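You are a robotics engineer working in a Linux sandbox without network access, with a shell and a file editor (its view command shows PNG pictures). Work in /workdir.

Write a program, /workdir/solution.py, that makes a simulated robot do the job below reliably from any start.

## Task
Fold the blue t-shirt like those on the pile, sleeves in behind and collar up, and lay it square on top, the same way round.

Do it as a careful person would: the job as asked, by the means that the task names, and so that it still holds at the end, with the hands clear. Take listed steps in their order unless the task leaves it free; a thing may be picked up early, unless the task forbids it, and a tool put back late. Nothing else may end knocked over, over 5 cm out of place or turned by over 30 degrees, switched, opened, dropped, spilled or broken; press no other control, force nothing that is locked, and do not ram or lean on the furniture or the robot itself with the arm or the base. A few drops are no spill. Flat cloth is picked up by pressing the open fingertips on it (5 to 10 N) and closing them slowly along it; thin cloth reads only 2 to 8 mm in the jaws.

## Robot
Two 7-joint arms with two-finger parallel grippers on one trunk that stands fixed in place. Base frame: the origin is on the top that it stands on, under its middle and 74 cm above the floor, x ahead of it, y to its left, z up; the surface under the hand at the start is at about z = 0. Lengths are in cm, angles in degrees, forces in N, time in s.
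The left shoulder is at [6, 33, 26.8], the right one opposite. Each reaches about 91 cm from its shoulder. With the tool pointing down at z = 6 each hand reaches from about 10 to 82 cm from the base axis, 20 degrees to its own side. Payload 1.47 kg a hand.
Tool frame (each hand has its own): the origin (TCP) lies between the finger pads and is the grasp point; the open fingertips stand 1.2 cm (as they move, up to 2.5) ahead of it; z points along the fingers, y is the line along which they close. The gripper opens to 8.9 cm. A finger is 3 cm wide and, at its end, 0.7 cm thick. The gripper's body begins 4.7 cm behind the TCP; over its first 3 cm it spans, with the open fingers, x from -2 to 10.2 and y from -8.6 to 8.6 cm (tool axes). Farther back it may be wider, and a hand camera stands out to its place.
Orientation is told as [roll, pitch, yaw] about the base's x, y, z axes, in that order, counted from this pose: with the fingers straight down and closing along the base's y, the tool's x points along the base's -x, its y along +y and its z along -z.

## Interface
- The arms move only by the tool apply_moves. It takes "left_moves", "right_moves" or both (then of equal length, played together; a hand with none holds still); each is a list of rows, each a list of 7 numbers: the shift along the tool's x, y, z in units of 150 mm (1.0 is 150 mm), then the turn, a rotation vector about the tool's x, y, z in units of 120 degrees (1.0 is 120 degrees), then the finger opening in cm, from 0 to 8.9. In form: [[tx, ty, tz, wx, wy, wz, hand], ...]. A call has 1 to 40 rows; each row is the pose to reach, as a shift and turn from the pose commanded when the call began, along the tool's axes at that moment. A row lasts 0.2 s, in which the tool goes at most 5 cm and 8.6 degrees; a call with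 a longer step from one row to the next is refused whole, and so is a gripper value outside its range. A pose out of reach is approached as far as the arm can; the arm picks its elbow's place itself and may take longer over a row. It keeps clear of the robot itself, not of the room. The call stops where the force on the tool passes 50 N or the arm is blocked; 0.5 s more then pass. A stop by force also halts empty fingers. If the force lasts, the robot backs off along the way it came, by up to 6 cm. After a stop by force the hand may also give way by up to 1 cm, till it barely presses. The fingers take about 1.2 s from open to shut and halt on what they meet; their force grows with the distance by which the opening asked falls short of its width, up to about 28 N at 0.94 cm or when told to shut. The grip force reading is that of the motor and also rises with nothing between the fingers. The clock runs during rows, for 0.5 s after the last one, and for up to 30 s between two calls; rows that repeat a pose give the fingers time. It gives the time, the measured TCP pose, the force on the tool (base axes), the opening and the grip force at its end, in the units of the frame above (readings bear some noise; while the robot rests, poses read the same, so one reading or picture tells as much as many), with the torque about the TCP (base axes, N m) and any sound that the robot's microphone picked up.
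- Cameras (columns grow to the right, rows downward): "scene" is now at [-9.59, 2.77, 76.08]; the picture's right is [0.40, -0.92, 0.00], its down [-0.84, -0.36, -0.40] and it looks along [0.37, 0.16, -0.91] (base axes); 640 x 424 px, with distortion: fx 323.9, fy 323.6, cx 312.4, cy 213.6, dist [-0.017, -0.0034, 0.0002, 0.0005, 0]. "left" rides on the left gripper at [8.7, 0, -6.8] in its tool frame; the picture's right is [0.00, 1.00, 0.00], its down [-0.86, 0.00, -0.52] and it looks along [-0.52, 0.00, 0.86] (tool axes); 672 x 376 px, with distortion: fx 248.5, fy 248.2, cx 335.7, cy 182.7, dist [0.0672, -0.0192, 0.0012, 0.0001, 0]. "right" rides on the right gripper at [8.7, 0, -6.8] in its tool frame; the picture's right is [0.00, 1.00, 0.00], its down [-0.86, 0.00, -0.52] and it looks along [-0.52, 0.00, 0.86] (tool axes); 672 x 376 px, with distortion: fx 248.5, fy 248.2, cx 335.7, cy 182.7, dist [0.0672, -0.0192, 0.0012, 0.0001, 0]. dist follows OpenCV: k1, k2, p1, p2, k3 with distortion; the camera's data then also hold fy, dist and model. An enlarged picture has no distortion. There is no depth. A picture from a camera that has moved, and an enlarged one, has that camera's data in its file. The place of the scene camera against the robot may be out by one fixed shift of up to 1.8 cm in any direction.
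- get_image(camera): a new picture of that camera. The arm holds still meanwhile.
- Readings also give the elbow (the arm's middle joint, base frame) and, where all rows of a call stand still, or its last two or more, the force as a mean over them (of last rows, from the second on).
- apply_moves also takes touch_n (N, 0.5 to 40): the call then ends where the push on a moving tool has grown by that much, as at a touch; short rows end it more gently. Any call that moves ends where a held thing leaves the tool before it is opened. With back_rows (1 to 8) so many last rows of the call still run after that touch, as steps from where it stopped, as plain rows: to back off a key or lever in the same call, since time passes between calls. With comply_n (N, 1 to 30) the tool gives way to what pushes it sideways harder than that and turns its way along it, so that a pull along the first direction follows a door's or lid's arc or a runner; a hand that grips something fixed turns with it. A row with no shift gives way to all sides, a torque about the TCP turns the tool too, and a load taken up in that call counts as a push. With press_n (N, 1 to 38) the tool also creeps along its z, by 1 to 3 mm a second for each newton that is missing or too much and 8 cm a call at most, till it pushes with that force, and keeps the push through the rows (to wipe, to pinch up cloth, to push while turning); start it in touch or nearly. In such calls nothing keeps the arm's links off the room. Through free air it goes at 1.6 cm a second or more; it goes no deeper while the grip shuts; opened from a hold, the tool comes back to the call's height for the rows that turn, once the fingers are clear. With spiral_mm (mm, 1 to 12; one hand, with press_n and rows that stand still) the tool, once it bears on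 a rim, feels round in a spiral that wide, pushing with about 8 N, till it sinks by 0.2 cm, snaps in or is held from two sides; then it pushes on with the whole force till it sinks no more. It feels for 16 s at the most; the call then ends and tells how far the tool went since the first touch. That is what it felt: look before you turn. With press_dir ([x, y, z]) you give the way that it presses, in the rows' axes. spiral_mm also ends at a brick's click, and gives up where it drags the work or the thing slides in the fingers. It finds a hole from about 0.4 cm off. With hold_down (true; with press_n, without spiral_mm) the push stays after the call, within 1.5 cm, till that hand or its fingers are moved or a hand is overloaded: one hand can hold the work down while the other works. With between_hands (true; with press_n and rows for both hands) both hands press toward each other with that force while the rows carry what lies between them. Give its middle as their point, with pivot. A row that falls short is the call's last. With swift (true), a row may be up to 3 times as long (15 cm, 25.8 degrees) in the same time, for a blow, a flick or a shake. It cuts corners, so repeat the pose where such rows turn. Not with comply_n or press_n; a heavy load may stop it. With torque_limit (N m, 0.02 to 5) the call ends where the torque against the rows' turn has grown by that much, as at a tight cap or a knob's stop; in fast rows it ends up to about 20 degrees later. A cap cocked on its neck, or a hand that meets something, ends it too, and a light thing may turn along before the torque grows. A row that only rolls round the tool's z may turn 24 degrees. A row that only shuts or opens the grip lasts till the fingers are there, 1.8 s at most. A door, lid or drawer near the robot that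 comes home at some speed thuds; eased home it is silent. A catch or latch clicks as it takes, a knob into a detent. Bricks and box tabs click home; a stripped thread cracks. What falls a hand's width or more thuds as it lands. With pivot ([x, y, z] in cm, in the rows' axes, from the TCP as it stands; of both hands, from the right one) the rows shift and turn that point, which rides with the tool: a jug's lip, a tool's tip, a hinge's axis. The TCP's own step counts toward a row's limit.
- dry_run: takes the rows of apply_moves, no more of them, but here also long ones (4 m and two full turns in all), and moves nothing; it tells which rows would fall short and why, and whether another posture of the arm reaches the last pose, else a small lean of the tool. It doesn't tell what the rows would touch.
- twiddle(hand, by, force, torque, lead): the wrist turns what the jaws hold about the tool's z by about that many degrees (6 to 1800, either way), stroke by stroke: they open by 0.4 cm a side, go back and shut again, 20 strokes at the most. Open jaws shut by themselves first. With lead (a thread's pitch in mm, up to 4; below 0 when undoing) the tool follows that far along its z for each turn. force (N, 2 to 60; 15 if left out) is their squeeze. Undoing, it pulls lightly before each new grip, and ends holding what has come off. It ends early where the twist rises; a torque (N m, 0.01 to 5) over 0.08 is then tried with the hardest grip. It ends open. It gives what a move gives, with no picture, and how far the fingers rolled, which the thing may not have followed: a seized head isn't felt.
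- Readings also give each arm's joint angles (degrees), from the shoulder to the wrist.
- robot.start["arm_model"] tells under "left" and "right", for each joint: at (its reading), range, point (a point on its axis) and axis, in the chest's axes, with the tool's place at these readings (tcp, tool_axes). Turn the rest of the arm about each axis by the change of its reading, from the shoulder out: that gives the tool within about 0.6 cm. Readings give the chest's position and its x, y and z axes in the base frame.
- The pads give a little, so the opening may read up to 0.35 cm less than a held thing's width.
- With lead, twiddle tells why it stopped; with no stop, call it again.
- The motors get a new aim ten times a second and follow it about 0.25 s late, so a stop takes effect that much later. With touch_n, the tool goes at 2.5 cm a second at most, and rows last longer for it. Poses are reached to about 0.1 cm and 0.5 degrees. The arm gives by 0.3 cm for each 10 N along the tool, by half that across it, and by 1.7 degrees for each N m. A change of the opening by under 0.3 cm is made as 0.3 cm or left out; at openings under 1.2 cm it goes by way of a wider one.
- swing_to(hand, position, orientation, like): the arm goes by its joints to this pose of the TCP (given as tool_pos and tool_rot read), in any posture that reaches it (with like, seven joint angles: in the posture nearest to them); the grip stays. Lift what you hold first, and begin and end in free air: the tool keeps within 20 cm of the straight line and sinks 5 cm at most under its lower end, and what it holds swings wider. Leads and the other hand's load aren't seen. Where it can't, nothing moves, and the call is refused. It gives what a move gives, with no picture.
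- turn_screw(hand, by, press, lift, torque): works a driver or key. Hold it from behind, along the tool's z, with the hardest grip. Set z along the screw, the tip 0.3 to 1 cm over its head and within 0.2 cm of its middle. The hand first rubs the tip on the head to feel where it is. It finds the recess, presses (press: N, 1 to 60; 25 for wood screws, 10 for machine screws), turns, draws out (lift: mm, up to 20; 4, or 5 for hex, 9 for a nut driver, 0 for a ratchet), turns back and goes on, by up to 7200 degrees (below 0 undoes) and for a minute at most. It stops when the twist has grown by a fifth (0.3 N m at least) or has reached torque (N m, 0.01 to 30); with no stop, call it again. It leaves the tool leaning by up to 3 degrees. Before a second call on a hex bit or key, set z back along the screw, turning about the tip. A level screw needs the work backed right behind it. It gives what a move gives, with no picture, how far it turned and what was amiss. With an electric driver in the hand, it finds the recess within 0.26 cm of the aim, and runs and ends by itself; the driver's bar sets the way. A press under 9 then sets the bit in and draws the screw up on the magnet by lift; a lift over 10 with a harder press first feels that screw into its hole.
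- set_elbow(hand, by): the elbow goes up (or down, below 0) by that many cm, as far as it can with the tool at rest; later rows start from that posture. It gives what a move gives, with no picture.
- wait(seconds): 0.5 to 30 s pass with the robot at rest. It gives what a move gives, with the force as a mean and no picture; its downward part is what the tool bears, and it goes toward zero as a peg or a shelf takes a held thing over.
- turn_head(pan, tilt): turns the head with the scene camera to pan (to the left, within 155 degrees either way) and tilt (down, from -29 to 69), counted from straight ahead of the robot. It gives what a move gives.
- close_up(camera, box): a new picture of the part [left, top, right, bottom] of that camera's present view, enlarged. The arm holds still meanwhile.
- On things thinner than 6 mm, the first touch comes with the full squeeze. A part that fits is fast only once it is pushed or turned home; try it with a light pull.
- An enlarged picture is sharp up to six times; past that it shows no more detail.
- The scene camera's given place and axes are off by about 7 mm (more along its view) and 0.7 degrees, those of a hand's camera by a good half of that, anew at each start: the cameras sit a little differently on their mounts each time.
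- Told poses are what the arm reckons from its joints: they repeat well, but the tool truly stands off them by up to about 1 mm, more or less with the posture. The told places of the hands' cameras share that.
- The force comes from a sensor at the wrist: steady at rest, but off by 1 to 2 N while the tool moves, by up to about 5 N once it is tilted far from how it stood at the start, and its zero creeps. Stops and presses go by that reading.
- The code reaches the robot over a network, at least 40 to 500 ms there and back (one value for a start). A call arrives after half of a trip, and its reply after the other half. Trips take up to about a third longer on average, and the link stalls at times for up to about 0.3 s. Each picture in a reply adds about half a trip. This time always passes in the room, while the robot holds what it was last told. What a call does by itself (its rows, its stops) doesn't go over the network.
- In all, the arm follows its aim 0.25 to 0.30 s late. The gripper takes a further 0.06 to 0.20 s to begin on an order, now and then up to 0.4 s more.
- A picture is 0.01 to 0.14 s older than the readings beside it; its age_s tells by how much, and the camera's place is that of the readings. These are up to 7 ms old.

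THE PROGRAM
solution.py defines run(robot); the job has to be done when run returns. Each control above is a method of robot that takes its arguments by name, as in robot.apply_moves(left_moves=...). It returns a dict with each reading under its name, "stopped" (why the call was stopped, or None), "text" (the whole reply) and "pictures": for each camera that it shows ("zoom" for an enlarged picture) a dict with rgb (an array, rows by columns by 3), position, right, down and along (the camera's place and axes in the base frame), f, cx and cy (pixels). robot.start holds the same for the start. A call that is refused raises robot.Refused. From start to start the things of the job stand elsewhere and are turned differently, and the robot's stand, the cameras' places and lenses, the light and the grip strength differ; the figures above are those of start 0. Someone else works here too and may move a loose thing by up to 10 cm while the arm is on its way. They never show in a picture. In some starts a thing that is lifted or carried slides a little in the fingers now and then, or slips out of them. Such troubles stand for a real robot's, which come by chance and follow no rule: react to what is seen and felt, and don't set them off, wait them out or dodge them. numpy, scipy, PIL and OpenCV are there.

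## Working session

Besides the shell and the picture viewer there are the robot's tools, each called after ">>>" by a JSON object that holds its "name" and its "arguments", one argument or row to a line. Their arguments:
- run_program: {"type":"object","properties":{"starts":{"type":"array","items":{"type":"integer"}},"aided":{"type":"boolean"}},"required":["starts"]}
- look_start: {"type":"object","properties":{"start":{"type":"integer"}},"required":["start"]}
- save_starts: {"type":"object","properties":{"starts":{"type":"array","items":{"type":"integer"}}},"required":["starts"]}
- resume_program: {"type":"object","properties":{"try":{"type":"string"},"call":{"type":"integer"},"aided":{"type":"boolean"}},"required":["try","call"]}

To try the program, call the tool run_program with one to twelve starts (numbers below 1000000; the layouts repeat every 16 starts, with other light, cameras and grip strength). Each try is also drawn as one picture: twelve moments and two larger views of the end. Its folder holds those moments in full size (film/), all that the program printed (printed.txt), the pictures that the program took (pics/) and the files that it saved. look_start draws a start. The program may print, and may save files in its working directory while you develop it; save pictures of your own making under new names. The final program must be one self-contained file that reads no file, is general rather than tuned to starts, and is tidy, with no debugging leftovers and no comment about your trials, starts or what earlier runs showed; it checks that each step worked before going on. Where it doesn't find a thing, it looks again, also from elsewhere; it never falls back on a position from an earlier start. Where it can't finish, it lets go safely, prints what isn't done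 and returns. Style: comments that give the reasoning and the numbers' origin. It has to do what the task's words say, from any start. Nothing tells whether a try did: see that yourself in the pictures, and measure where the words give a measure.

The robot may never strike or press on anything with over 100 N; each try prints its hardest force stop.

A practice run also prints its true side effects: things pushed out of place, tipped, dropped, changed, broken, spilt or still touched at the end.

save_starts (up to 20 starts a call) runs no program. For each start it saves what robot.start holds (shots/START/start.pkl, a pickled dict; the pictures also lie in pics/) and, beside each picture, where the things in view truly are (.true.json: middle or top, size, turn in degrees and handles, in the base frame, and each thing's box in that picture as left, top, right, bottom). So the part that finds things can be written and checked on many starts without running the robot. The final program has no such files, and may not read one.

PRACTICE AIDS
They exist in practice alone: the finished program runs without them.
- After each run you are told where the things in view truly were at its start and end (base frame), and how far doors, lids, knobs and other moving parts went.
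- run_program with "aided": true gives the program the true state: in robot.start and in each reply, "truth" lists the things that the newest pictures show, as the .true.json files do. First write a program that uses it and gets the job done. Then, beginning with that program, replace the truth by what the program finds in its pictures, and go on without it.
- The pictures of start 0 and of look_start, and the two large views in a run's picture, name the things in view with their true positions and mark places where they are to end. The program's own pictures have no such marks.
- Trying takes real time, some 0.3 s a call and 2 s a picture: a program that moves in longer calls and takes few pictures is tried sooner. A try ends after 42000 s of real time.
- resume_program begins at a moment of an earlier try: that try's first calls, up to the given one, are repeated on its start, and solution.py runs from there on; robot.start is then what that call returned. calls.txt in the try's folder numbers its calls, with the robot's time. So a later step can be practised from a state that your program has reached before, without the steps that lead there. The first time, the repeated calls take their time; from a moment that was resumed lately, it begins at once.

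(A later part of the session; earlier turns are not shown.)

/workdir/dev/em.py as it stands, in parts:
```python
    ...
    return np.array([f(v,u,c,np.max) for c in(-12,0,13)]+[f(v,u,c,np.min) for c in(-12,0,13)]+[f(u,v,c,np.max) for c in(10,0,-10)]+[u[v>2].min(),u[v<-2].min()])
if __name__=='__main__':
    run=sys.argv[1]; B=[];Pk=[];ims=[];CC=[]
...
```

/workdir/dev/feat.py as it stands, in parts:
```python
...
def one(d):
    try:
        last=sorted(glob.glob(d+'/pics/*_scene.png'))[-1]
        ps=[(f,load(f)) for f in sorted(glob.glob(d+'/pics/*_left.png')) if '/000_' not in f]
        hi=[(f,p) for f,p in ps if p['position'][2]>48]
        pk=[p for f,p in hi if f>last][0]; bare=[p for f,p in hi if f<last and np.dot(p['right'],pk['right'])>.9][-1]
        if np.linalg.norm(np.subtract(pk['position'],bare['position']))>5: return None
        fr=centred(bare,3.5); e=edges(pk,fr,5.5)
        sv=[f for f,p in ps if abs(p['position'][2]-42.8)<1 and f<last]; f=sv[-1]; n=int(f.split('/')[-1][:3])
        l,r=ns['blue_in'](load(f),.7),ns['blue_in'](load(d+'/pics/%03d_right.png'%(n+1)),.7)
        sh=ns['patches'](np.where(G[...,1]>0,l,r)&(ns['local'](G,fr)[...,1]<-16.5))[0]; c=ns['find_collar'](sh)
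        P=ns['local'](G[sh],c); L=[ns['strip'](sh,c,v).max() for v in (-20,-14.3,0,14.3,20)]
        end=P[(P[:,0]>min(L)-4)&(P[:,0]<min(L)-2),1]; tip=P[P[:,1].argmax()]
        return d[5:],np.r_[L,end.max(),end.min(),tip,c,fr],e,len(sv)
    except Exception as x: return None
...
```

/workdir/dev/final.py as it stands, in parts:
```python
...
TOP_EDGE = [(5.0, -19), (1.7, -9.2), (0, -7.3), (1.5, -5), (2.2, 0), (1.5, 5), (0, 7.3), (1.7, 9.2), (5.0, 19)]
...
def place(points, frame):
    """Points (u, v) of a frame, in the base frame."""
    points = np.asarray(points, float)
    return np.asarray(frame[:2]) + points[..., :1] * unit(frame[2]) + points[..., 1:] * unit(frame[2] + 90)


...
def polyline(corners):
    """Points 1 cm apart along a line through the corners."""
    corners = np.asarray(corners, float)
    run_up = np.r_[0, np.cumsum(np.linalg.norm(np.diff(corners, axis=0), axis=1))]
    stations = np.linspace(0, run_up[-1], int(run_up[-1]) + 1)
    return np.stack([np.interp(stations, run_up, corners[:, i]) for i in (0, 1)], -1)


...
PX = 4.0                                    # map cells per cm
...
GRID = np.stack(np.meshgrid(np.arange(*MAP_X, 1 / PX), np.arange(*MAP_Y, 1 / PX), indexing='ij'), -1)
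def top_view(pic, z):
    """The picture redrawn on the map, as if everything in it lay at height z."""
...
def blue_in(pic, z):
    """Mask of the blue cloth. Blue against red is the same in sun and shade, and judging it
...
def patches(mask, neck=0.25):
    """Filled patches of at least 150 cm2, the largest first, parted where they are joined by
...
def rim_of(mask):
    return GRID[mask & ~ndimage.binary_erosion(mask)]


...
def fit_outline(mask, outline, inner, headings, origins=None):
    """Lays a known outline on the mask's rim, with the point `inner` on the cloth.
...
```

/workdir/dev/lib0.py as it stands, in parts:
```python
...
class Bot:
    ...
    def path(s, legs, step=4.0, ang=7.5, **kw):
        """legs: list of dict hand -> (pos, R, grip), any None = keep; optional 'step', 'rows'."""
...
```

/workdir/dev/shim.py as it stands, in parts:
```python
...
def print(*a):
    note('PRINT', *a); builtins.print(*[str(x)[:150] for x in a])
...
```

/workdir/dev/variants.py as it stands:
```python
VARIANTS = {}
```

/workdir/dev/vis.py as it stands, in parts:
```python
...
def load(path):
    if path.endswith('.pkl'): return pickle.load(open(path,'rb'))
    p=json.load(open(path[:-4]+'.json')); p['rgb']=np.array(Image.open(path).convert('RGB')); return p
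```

```bash
cd /workdir; sed -n 520,925p dev/final.py
```

```text
        def hand(frame, gap, z):
            point = place(spot - inward * gap, frame)
            yaw = max(frame[2] + ACROSS - 90 * axis, bearing(point - SHOULDER['left']) + 14)    # the wrist's stop
            return (*point, z), yaw, place(inward * 2.0, (0, 0, frame[2]))

        def too_near(frame):
            """Upright fingers come no nearer than 26.7 to the arm's own foot."""
            return np.linalg.norm(hand(frame, 1, 0)[0][:2] - SHOULDER['left']) < 26.7

        path = [start + part * (goal - start) for part in np.linspace(0, 1, 5)]
        while axis == 0 and spot[1] < 9 and any(map(too_near, path)):
            spot[1] += 0.5
        arms.swing('left', *hand(start, 3.5, 17))
        arms.go({'left': (*pose('left', *hand(start, 3.5, 10)), OPEN)})
        if arms.move({'left': pose('left', *hand(start, 3.5, 1.9))}, touch_n=8.0):
            end = start         # the fingers came down on the pile: it is not where it was
        else:
            arms.move(*[{'left': pose('left', *hand(frame, 0, 1.9)), 'step': 2.0} for frame in path])
            end = goal
            arms.move({'left': (arms.at('left') - [*place(inward * 2.5, (0, 0, goal[2])), 0],)})
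        arms.go({'left': pose('left', (*arms.at('left')[:2], 17), arms.yaw('left'))})
        self.track(end)

    def at_hand(self):
        """Whether it lies where both arms can lay the shirt on it."""
        return self.frame is not None and bool(np.all(np.abs(self.frame - WORK - (0, 0.5, 2)) < (3.0, 2.5, 7)))

    @staticmethod
    def turning_place(frame):
        """Where to push it first, along its own length, so that one sideways push then gets it to
        WORK; None if it can go straight. The sideways push has to keep it 8.5 from the middle of
        the left arm's foot, and may slant by 18 degrees before the fingers slide off."""
        near_corner = polyline([(-20, 7), (-20, -8), (-17.5, -14.5), (0, -14.5)])

        def moved(ahead):
            return frame + np.r_[ahead * unit(frame[2]), 0]

        def cost(ahead):
            via = moved(ahead)
            course = bearing(WORK[:2] - via[:2]) + 90
            slant = max(abs(course - via[2]), abs(course - WORK[2]))
            room = min(np.linalg.norm(place(near_corner, via + part * (WORK - via)) - SHOULDER['left'], axis=1).min()
                       for part in np.linspace(0, 1, 20))
            extra_push = 20 + abs(via[0] - WORK[0] + 2) if ahead else 0
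            return 10 * max(0, slant - 18) + 100 * max(0, 8.5 - room) + extra_push

        best = min([0, *range(4, 27), *range(-4, -13, -1)], key=cost)
        return moved(best) if best else None

    def fetch(self):
        if self.home is None:
            self.find()
        else:
            self.track(self.frame)
        for _ in range(6):
            if self.at_hand():
                self.pinpoint()
                return
            self.away = True
            if self.frame[1] < WORK[1] + 9:     # beside the arm's foot it can only be pushed out again
                self.push(self.frame + (0, 18, 0))
            else:
                via = self.turning_place(self.frame)
                self.push(WORK if via is None else via)
        raise Trouble('the pile could not be brought within reach')

    def put_back(self):
        """Pushes it back the way it came, and on while it is more than 2.5 cm short."""
        if not self.away:
            return
        for stop in (self.turning_place(self.home), self.home):
            if stop is not None and not self.is_home() and np.linalg.norm((stop - self.frame)[:2]) > 2.5:
                self.push(stop)
        for _ in range(2):
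            way = local(self.home[:2], self.frame)
            if max(-way[0], way[1]) < 2.5:
                break
            self.push(np.r_[place(way * ((1, 0) if -way[0] > way[1] else (0, 1)), self.frame), self.home[2]])
        self.away = False

    def is_home(self):
        """Within the 5 cm and 30 degrees allowed, with room for the camera's error."""
        if self.frame is None:
            return True
        return np.linalg.norm((self.frame - self.home)[:2]) < 3.6 and abs(self.frame[2] - self.home[2]) < 15

    def inspect_packet(self):
        """Looks at the shirt just laid on the pile, and takes the new outline to follow the pile by.
        Gives what is amiss with it, or None."""
        self.rim_z = PILE_TOP + 1.5
        found, blue = self.look(self.frame)
        if not found:
            return 'it does not show on the pile'
        self.outline = local(rim_of(found[0])[::4], self.frame)
        overhang = (np.abs(self.outline) - PILE_HALF).max()
        if overhang > 2.0:      # the 1.5 allowed and the camera's error
            return f'it sticks out over the pile by {overhang:.1f} cm'
        ink = print_middle(found[0], blue, self.frame)
        if self.ink is not None and (ink is None or np.abs(ink - self.ink).max() > 3.0):
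            return 'its print does not lie over that of the shirt below'
        return None


# ------------------------------------------------------------------ the shirt

class Job:
    def __init__(self, robot):
        self.arms = Arms(robot)
        self.pile = Pile(self.arms)
        self.scene = []             # the blue patches in the head camera at the last survey
        self.shaken = False         # the shirt has been shaken out
        self.halved = False         # it was last laid down folded in half
        self.pile_fetched = False   # the last step saw to it that the pile is at hand
        self.laid = False           # the shirt has been laid on the pile
        self.repairs = set()        # those made so far; none gains by being made twice

    def scene_mask(self):
        return blue_in(self.arms.picture('scene'), 0.5)

    def survey(self):
        """The shirt's mask, from both hand cameras; they are placed better than the head's."""
        arms = self.arms
        beside_pile = local(GRID, self.pile.frame)[..., 1] < -16.5 if self.pile.at_hand() else GRID[..., 1] < 43
        arms.park()
        self.scene = patches(self.scene_mask(), neck=1.0)
        for shift in ((0, 0, 0), (-6, 0, 10), (6, 0, 10)):
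            if any(shift):
                arms.travel({hand: (arms.perch(hand)[0] + shift, OUTWARD[hand]) for hand in HANDS})
            left, right = (blue_in(arms.picture(hand), 0.7) for hand in HANDS)
            found = patches(np.where(GRID[..., 1] > 0, left, right) & beside_pile)
            if found and found[0].sum() > 600 * PX ** 2:    # even folded it covers 1000 cm2
                return found[0]
        raise Trouble('the shirt was not found')

    def seen_from_head(self, point):
        """The patch at a point in the head camera's picture of the last survey."""
        if not self.scene:
            raise Trouble('the head camera does not see the shirt')
        return min(self.scene, key=lambda patch: np.linalg.norm(GRID[patch] - point, axis=1).min())

    def check_unmoved(self, point, name):
        if shift_of(self.seen_from_head(point), self.scene_mask()) > 2.1:
            raise Trouble(f'the {name} has been moved')

    def check_grip(self):
        for hand in HANDS:
            if not self.arms.holds(hand):
                raise Trouble(f'the {hand} hand holds no cloth')

    def pinch(self, spots, yaws, opening, force):
        """Presses the open fingertips on the cloth and closes them along it. A hand leans only
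        about the line along which it closes, so that both fingertips touch."""
        arms, above, touching = self.arms, {}, {}
        for hand in HANDS:
            lean, free = easy_lean(hand, (*spots[hand], 3.0)), unit(yaws[hand])
            gain = 1.2 if lean @ (spots[hand] - SHOULDER[hand]) > 0 else 0.7
            touching[hand] = pose(hand, (*spots[hand], 4.4), yaws[hand], free * np.clip(gain * lean @ free, -32, 32))
            above[hand] = (touching[hand][0] + (0, 0, 6), touching[hand][1], opening)
        arms.go(above)
        self.check_unmoved((spots['left'] + spots['right']) / 2, 'shirt')
        arms.go(touching)       # 2 cm over the table; the press creeps the rest of the way
        arms.move({'left': (), 'right': (), 'rows': 6}, press_n=force)
        arms.move({hand: (None, None, 0.0) for hand in HANDS}, press_n=force)
        self.check_grip()

    def let_go(self, opening):
        """Opens only a little, so as not to spread the cloth, and draws out along the fingers."""
        arms = self.arms
        arms.go({hand: (None, None, opening) for hand in HANDS},
                {hand: (arms.at(hand) - 8.5 * arms.axes(hand)[:, 2],) for hand in HANDS})

    def shake_out(self, shirt):
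        """Hangs the shirt from its two far corners and lays it down away from the robot. What
        hangs lowest, the shoulders, falls open and comes to lie flat on the near side."""
        arms = self.arms
        inner = GRID[shrunk(shirt, 2.6)]        # both fingertips have to land on cloth
        spots = {hand: inner[np.argmax(inner @ unit(42 * SIDE[hand]))] for hand in HANDS}
        half = np.linalg.norm(spots['left'] - spots['right']) / 2
        if half < 10:
            raise Trouble('the shirt lies too narrow for two hands')

        def both(x, z, **more):
            return {**{hand: pose(hand, (x, half * SIDE[hand], z), OUTWARD[hand]) for hand in HANDS}, **more}
        self.pinch(spots, OUTWARD, 5.0, 7.0)
        self.shaken, self.halved = True, False
        # Up till it is clear of the table, in toward the robot, a pause to settle, and out again.
        arms.go(both(46, 25), both(41, 52), both(29, 54, rows=4), both(29, 54, rows=3),
                both(54, 27), both(51, 5), smooth=6)
        self.check_grip()
        self.let_go(4.0)

    def pinch_shoulders(self, collar, u, v):
        self.pinch({hand: place((u, v * SIDE[hand]), collar) for hand in HANDS},
                   {hand: ACROSS + collar[2] for hand in HANDS}, 4.5, 7.0)
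        self.halved = False

    def lay_chest(self, both, x):
        """Brings the pinched shoulders back toward the robot and down at x, with 2 cm of slack so
        as not to pull the fold along. The collar hangs on the near side of the pinches: fingers
        that point that way and go 0.5 too far lay it out flat, which gains another 0.5."""
        leading = (-25, 0)
        self.arms.go(both(x + 15.5, 15), both(x - 1.0, 3.3, lean=leading),
                     both(x - 0.5, 1.3, lean=leading, rows=3), smooth=3)
        self.check_grip()
        self.halved = True
        self.let_go(4.0)

    def fold_half(self, collar):
        """Hangs the shirt from the shoulders, lays the lower half down away from the robot and
        brings the chest back over it."""
        arms = self.arms
        # The head camera will have to find the hem. The collar shows how far off it sees things.
        seen, miss = fit_outline(self.seen_from_head(place((8, 0), collar)), polyline(TOP_EDGE), (8, 0),
                                 [collar[2]], collar[:2] + shifts(4, 0.5))
        head_error = seen[:2] - collar[:2] if miss < 0.6 else np.zeros(2)
        grip_u, grip_v = 8.0, 20.0              # just inside the shoulder seams
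        self.pinch_shoulders(collar, grip_u, grip_v)
        both = abreast(grip_v)
        # 59 cm hang from the pinches and sag by 4, so at 67 the hem swings free. It hangs 3 cm
        # beyond the leaning fingers and has to be still before it touches down.
        arms.go(both(38, 18, -2), both(43, 46, -7), both(40, 66), both(HANG_X, 67, step=2.5), smooth=6)
        arms.call('wait', seconds=2.5)
        self.check_grip()
        # The hands are already going out when the hem touches, or it would tuck under. Going out
        # as fast as down then lays the cloth without dragging it, till half of it is down.
        arms.go(both(HANG_X, 66, step=2.0), both(HANG_X + 3, 61.5, step=2.5), both(56, 31, step=4.0), smooth=3)
        self.check_grip()
        lying = patches(self.scene_mask() & (GRID[..., 1] < SHIRT_Y + 25))
        if not lying:
            raise Trouble('the hem was not found')
        hem_x = strip(lying[0], (head_error[0], SHIRT_Y + head_error[1], 0), -FOLD).min()
        self.lay_chest(both, np.clip(hem_x - HEM_U, *NECK_X) + grip_u)

    def shake_half(self, shirt):
        """For a half fold with rumpled shoulders: hangs the shirt from its fold, so that they fall
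        smooth, and lays it down collar first. It ends too far out, and move_half fetches it."""
        arms, grip_v = self.arms, 18.5          # the body is 45 wide
        box, size = box_around(shirt)
        points = local(GRID[shirt], box)
        body = points[points[:, 0] > size[0] / 2 - 6, 1]        # the sleeves end short of the fold
        lines = {hand: (body.min() + body.max()) / 2 + grip_v * SIDE[hand] for hand in HANDS}
        self.pinch({hand: place((strip(shirt, box, v).max() - 3.0, v), box) for hand, v in lines.items()},
                   {hand: ACROSS + box[2] for hand in HANDS}, 4.5, 8.0)
        self.halved, both = False, abreast(grip_v)
        self.repairs.add('shake')
        arms.go(both(42, 15), both(31, 33), both(21, 39, step=2.5), smooth=5)      # 33 cm hang from the pinches
        arms.call('wait', seconds=2.0)
        self.check_grip()
        arms.go(both(21, 37, step=2.0), both(54, 7, step=3.5), both(60, 2.0, rows=3), smooth=3)     # 4 cm of drag
        self.check_grip()
        self.halved = True
        self.let_go(4.0)

    def move_half(self, collar):
        """For a half fold that is tucked or lies in the wrong place: lifts shoulders and hem
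        together, and lays the shirt down fold first, with enough drag to pull it smooth."""
        grip_u, grip_v = 10.5, 17.0             # both fingertips land over the hem
        self.pinch_shoulders(collar, grip_u, grip_v)
        both = abreast(grip_v)
        self.arms.go(both(46, 16), both(56, 27, step=3.0), smooth=5)
        self.arms.call('wait', seconds=1.5)
        self.check_grip()
        self.lay_chest(both, np.mean(NECK_X) + grip_u)
        self.repairs.add('smooth')

    def fold_sides(self, shirt, collar):
        """Pinches the half-folded shirt at both ends of its right fold line and lays it on the pile."""
        arms = self.arms
        length = strip(shirt, collar, -FOLD).max()
        # The near pinch has to catch the hem under the chest too, or the lower half falls away.
        # Beyond u = 9 the collar would droop from it.
        hem_u = 2 * length - SHIRT_LENGTH
        near = max(np.clip(hem_u + 1.2, 7.5, 9.0) + 1.5 * ('hem' in self.repairs), nearest_pinch(collar))
        grip_u = {'right': near, 'left': max(length - FAR_INSET, near + 21)}    # any closer and the wrists meet
        spots = {hand: place((grip_u[hand], -FOLD), collar) for hand in HANDS}
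        arms.travel({'right': ((*spots['right'] + (2, -8), 16), ACROSS),
                     'left': ((*spots['left'] + (0, 8), 18), ACROSS)})
        self.pinch(spots, {hand: ACROSS + collar[2] for hand in HANDS}, 5.0, 8.0)
        if arms.width('right') < 0.45 and 'hem' not in self.repairs:    # two plies read 0.4, four 0.5 to 0.8
            self.repairs.add('hem')
            raise Trouble('the near pinch missed the hem')
        self.check_unmoved(self.pile.frame[:2], 'pile')
        # Where each pinch belongs along the pile. The half fold swells by 0.6 once it is doubled.
        along = {hand: grip_u[hand] - length / 2 - 0.3 + SIDE[hand] * TAUT / 2 for hand in HANDS}
        self.lay_on_pile(np.r_[place((length / 2, -FOLD), collar), collar[2]], along)

    def lay_on_pile(self, start, along):
        """Lifts the right fold line from the frame `start`, so that the right side and sleeve fall
        behind it. Going left over the pile lays the left side and sleeve down; coming back lays
        the chest over them and the right side under itself."""
        arms, pile = self.arms, self.pile.frame

        def both(frame, v, z, right_lean, left_lean=None, skew=0.0):
            """The right arm reaches the pile only with its fingers pointing to the left."""
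            return {hand: held(hand, (*place((along[hand], v + skew * SIDE[hand] / 2), frame), z), ACROSS + frame[2],
                               None if lean is None else lean * unit(frame[2] + 90))
                    for hand, lean in (('right', right_lean), ('left', left_lean))}

        def on_the_way(part, y):
            return start[0] + part * (pile[0] - start[0]), y, start[2] + part * (pile[2] - start[2])

        high = PILE_TOP + CARRY_HEIGHT
        arms.go(both(on_the_way(0.1, start[1] + 11), 0, 14, None), both(on_the_way(0.4, start[1] + 23), 0, 30, 25),
                both(on_the_way(0.8, 10), 0, high, 55), both(pile, -9, high + 1, 70),
                both(pile, TOUCH_V, PILE_TOP + TOUCH_HEIGHT, 70, -10),
                both(pile, TURN_V, PILE_TOP + TURN_HEIGHT, 65, -10, SKEW), smooth=5)
        self.check_grip()
        # Down till the whole flap lies, then back with 2 cm of slack, so as not to drag it. The right
        # fold bulges 1.5 beyond the fingertips, and a little more where the sleeve is under it.
        arms.go(both(pile, TURN_V - 1, PILE_TOP + 26.5, 60, -10, SKEW),
                both(pile, 2.0, PILE_TOP + 13.5, 48, 12, SKEW / 2),
                both(pile, -12.3, PILE_TOP + 1.7, 35, 35, -0.5), smooth=3)
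        self.laid = True
        self.let_go(3.0)
        arms.park(['left'])     # the left arm first: it is in the right one's way
        arms.park()

    def free_hands(self):
        """After a step that broke off: lays down what the hands hold, in the middle of the table
        and from no height, and lifts them."""
        arms = self.arms
        holding = [hand for hand in HANDS if arms.holds(hand)]
        if not self.laid and any(arms.at(hand)[2] > 12 for hand in holding):
            def carry_to(goal, **options):
                way = goal - (arms.at('left') + arms.at('right')) / 2
                arms.move({hand: pose(hand, arms.at(hand) + way, arms.yaw(hand)) for hand in HANDS}, **options)

            carry_to((38, -5, max((arms.at('left')[2] + arms.at('right')[2]) / 2, 30)))
            carry_to((44, -5, 16))
            carry_to((44, -5, 7), touch_n=6.0)
        if holding:
            arms.move({hand: (None, None, 4.0) for hand in holding})
        for hand in HANDS:
            if arms.at(hand)[2] < 16:
                arms.move({hand: ((*arms.at(hand)[:2], 17),)})

    def next_step(self):
        """Looks, and does what is due."""
        just_fetched, self.pile_fetched = self.pile_fetched, False
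        shirt = self.survey()
        # The crumpled shirt is shaken out even if its collar shows: the rest may be tucked under.
        collar = find_collar(shirt) if self.shaken else None
        if self.halved and has_half_size(shirt):
            if collar is None and 'shake' in self.repairs:      # once more would take it over the table's edge
                raise Trouble('the shoulders do not lie flat')
            if collar is None:
                self.shake_half(shirt)
            elif not is_in_place(collar) or (is_tucked(shirt, collar) and 'smooth' not in self.repairs):
                self.move_half(collar)
            elif not just_fetched:
                self.pile.fetch()
                self.pile_fetched = True
            else:
                self.fold_sides(shirt, collar)
        elif collar is not None:
            self.fold_half(collar)
        elif self.pile.away:        # shaking out needs the whole table
            self.pile.put_back()
        else:
            self.shake_out(shirt)

    def work(self):
        """Gives what is not done."""
        arms, undone = self.arms, []

        def attempt(step):
            try:
                step()
                return True
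            except Trouble as trouble:
                print(f'Trouble: {trouble}.')
            try:
                self.free_hands()
            except Trouble as trouble:
                print(f'Trouble while letting go: {trouble}.')
            return False

        def get_ready():
            arms.call('turn_head', pan=0, tilt=52)      # the shirt's and the pile's places are both in view
            for hand in HANDS[::-1]:
                arms.swing(hand, *arms.perch(hand))

        def inspect():
            fault = self.pile.inspect_packet()
            if fault:
                undone.append(f'the shirt is not folded neatly: {fault}')

        attempt(get_ready) or attempt(get_ready)
        for _ in range(8):          # four steps do the job; the rest are for second tries
            attempt(self.next_step)
            if self.laid:
                attempt(inspect) or attempt(inspect) or undone.append('the folded shirt could not be checked')
                break
        else:
            undone.append('the shirt is not folded and not on the pile')
        attempt(self.pile.put_back) or attempt(self.pile.put_back)
        if not self.pile.is_home():
            undone.append('the pile is not back in its place')
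        attempt(arms.park)
        return undone


def run(robot):
    undone = Job(robot).work()
    print('Not done: ' + '; '.join(undone) + '.' if undone else 'The shirt lies folded on the pile.')
```

```bash
cd /workdir; cat runs/039_start121/calls.txt | head -45; cat dev/hs.py; cat dev/eu.py; cat dev/mkf.sh
```

```text
1 1.3 s turn_head
2 6.9 s swing_to
3 12.7 s swing_to
4 12.8 s get_image
5 13.1 s get_image
6 13.4 s get_image
7 15.6 s apply_moves
8 15.8 s get_image
9 17.0 s apply_moves
10 18.9 s apply_moves
11 21.6 s apply_moves
12 29.5 s apply_moves
13 31.5 s apply_moves
14 33.4 s apply_moves
15 33.6 s get_image
16 33.9 s get_image
17 34.1 s get_image
18 37.6 s apply_moves
19 37.8 s get_image
20 39.0 s apply_moves
21 40.9 s apply_moves
22 43.4 s apply_moves
23 50.3 s apply_moves
24 53.5 s wait
25 57.8 s apply_moves
26 57.9 s get_image
27 61.8 s apply_moves
28 64.7 s apply_moves
29 68.0 s apply_moves
30 68.1 s get_image
31 68.4 s get_image
32 68.7 s get_image
33 72.9 s apply_moves
34 73.0 s get_image
35 74.4 s apply_moves
36 76.3 s apply_moves
37 82.0 s apply_moves
38 87.1 s apply_moves
39 89.7 s wait
40 94.4 s apply_moves
41 97.1 s apply_moves
42 100.3 s apply_moves
43 100.5 s get_image
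44 100.8 s get_image
45 101.0 s get_image
"""hs.py DIR:i,j,k ... : orthos of the i-th surveys"""
import sys,glob; sys.path.insert(0,'/workdir/dev')
from vis import *
ims=[]
for a in sys.argv[1:]:
    d,idx=a.split(':'); st=d; d=f'runs/{d}/pics/'
    rs=[g for g in sorted(glob.glob(d+'*_right.png')) if abs(load(g)["position"][2]-42.8)<1 and '/000_' not in g]
    for i in map(int,idx.split(',')):
        if i>=len(rs): continue
        f=rs[i]; n=int(f.split('/')[-1][:3]); l=load(d+'%03d_left.png'%(n-1)); r=load(f)
        a=ortho(l,0.8,10,62,-46,28,5); b=ortho(r,0.8,10,62,-46,28,5); b[:,:140]=a[:,:140]
        im=grid((255*(b/255.)**0.7).astype('u1'),10,62,-46,28,5); cv2.putText(im,st[-2:]+':%d'%i,(30,30),0,.6,(255,255,255),2); ims.append(im)
while len(ims)%4: ims.append(ims[0]*0)
Image.fromarray(np.vstack([np.hstack(ims[i:i+4]) for i in range(0,len(ims),4)])).save('/tmp/m.png')
"""eu.py RUN [starts]: unaided runs. Packet edges in the pile's frame, the frame taken from the bare pile's picture from the same camera pose.
/tmp/m.png = packets just laid; /tmp/e.png = after the pile was put back."""
import sys, glob; sys.path.insert(0,'/workdir/dev')
from vis import *
from em import edges
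from ev import frame_view
ns={}; exec(open('/workdir/dev/final.py').read(),ns)
def box(p,z):
    blue=ns['blue_in'](p,z); c=np.array(p['position'][:2])
    f=ns['patches'](blue&(ns['GRID'][...,1]>c[1]-36),neck=1.0); f.sort(key=lambda m:np.linalg.norm(ns['GRID'][m].mean(0)-c))
    return ns['box_around'](f[0])[0]
def centred(p,z):
    fr=box(p,z); fr[:2]-=0.45*ns['unit'](fr[2])
    for _ in range(2):
        b=edges(p,fr,z-0.3); dv=np.mean(b[:6]); du=(np.mean(b[6:9])-17.7+np.mean(b[9:])+17.4)/2
        fr[:2]=ns['place']((du,dv),fr)
    return fr,b
run=sys.argv[1]
ds=[f'runs/{run}_start{s}' for s in sys.argv[2:]] or sorted(glob.glob(f'runs/{run}_start*'),key=lambda d:int(d.split('start')[1]))
np.set_printoptions(precision=1,suppress=True,linewidth=200,floatmode='fixed'); A=[];E=[];Pk=[];B=[]
print('      left n/m/f | right n/m/f | far l/m/r | neck l/r')
for d in ds:
    n=d.split('start')[1]
    try:
        last=sorted(glob.glob(d+'/pics/*_scene.png'))[-1]
        ps=[(f,load(f)) for f in sorted(glob.glob(d+'/pics/*_left.png')) if '/000_' not in f]; ps=[(f,p) for f,p in ps if p['position'][2]>48]
        after=[p for f,p in ps if f>last]; pk=after[0]
        bare=[p for f,p in ps if f<last and np.dot(p['right'],pk['right'])>.9][-1]
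        fr,b=centred(bare,3.5); e=edges(pk,fr,5.5); Pk.append(e); B.append(b)
        home=box(ps[0][1],3.5); end=box(after[-1],5.5); e2=edges(after[-1],end,5.5)
        W=e[:3].mean()-e[3:6].mean(); L=e[6:9].mean()-e[9:].mean()
        W2=e2[:3].mean()-e2[3:6].mean(); L2=e2[6:9].mean()-e2[9:].mean()
        over=max(np.abs(e[:6]).max()-14.3,np.abs(e[6:]).max()-18.6); short=max(14.3-np.abs(e[:6]).min(),18.6-np.abs(e[6:]).min())
        print(n,e,'LxW %.1f x %.1f over %.1f short %.1f | end %.1f x %.1f'%(L,W,over,short,L2,W2))
        for lst,im in ((A,frame_view(pk,fr,5.5)),(E,frame_view(after[-1],end,5.5))):
            cv2.putText(im,n,(5,18),0,.6,(255,255,255),2); lst.append(im)
    except Exception as x: print(n,'no packet',repr(x))
print('mean',np.mean(Pk,0),'\nsd  ',np.std(Pk,0),'\nbare',np.mean(B,0))
for lst,name in ((A,'m'),(E,'e')):
    while len(lst)%4: lst.append(lst[0]*0)
    Image.fromarray(np.vstack([np.hstack(lst[i:i+4]) for i in range(0,len(lst),4)])).save(f'/tmp/{name}.png')
cd /workdir; if [ -n "$1" ]; then cat dev/final.py dev/shim.py dev/variants.py $2 > solution.py; else cp dev/final.py solution.py; fi
```

```bash
cd /workdir; cat > dev/fc.py <<'EOF'
"""fc.py RUNDIR N : find_collar on the survey whose left picture has number N; draws /tmp/m.png"""
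import sys,glob; sys.path.insert(0,'/workdir/dev')
from vis import *
ns={}; exec(open('/workdir/dev/final.py').read(),ns); globals().update({k:v for k,v in ns.items() if not k.startswith('__') and k!='load'})
def survey(d,n):
    l=load(d+'/pics/%03d_left.png'%n); r=load(d+'/pics/%03d_right.png'%(n+1))
    L,R=blue_in(l,.7),blue_in(r,.7)
    m=patches(np.where(GRID[...,1]>0,L,R)&(GRID[...,1]<43))[0]
    im=np.where((GRID[...,1]>0)[...,None],top_view(l,.7),top_view(r,.7))
    return m,im
def draw(m,im,frames,label=''):
    im=(255*(im/255.)**.7).astype('u1'); im=cv2.resize(im,None,fx=2,fy=2,interpolation=cv2.INTER_CUBIC)
    def px(p): c=(np.asarray(p)-GRID[0,0])*PX*2+.5; return np.round(c[...,::-1]).astype('i4')
    for p in rim_of(m): im[tuple(px(p)[::-1])]=(255,255,0)
    for fr,col in zip(frames,[(255,0,0),(0,255,0),(255,0,255)]):
        if fr is None: continue
        cv2.polylines(im,[px(place(polyline(TOP_EDGE),fr))],False,col,1)
        for s in (1,-1): cv2.circle(im,tuple(map(int,px(place((8,20*s),fr)))),5,col,1)
    a,b=px((5,-45)),px((70,45)); im=im[a[1]:b[1],a[0]:b[0]][::-1,::-1].copy()
    cv2.putText(im,label,(5,18),0,.6,(255,255,255),2); return im
if __name__=='__main__':
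    d,n=sys.argv[1],int(sys.argv[2]); m,im=survey(d,n)
    fr,miss=fit_outline(m,polyline(TOP_EDGE),(8,0),range(-30,31,5)); print(fr,miss)
    Image.fromarray(draw(m,im,[fr])).save('/tmp/m.png')
EOF
rm -f /tmp/m.png; python3 dev/fc.py runs/039_start121 20
```

```text
[30.02163709 -9.47178607 13.69415101] 0.32815205998466773
```

View /tmp/m.png

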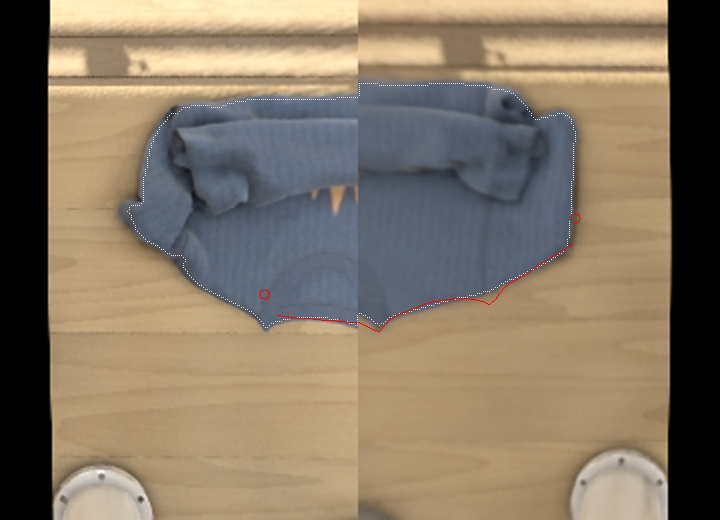

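```bash
cd /workdir; cat > dev/coll.py <<'EOF'
import sys,glob,pickle; sys.path.insert(0,'/workdir/dev')
from fc import *
from multiprocessing import Pool
def one(d):
    out=[]; k=0
    for g in sorted(glob.glob(d+'/pics/*_right.png')):
        if '/000_' in g: continue
        r=load(g)
        if abs(r['position'][2]-42.8)>1: continue
        n=int(g.split('/')[-1][:3])
        try: l=load(d+'/pics/%03d_left.png'%(n-1)); s=load(d+'/pics/%03d_scene.png'%(n-2))
        except Exception: continue
        out.append(dict(d=d,k=k,n=n-1,L=np.packbits(blue_in(l,.7)),R=np.packbits(blue_in(r,.7)),S=np.packbits(blue_in(s,.5)))); k+=1
    return out
if __name__=='__main__':
    ds=[d for d in sorted(glob.glob('runs/0*_start*')) if glob.glob(d+'/pics/*_right.png')]
    print(len(ds))
    with Pool() as p: res=sum(p.map(one,ds),[])
    pickle.dump(res,open('/tmp/surveys.pkl','wb')); print(len(res), sorted({r['d'][5:8] for r in res}))
EOF
nproc; time python3 dev/coll.py; ls runs | awk -F_ '{print $1}' | uniq -c | tail -12
```

```text
2
41
148 ['037', '038', '039']
     12 028
     12 029
      1 030
      1 031
      1 032
      1 033
      1 034
      1 035
      1 036
     12 037
     12 038
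     12 039
real	0m12.598s
user	0m11.650s
sys	0m3.481s
```

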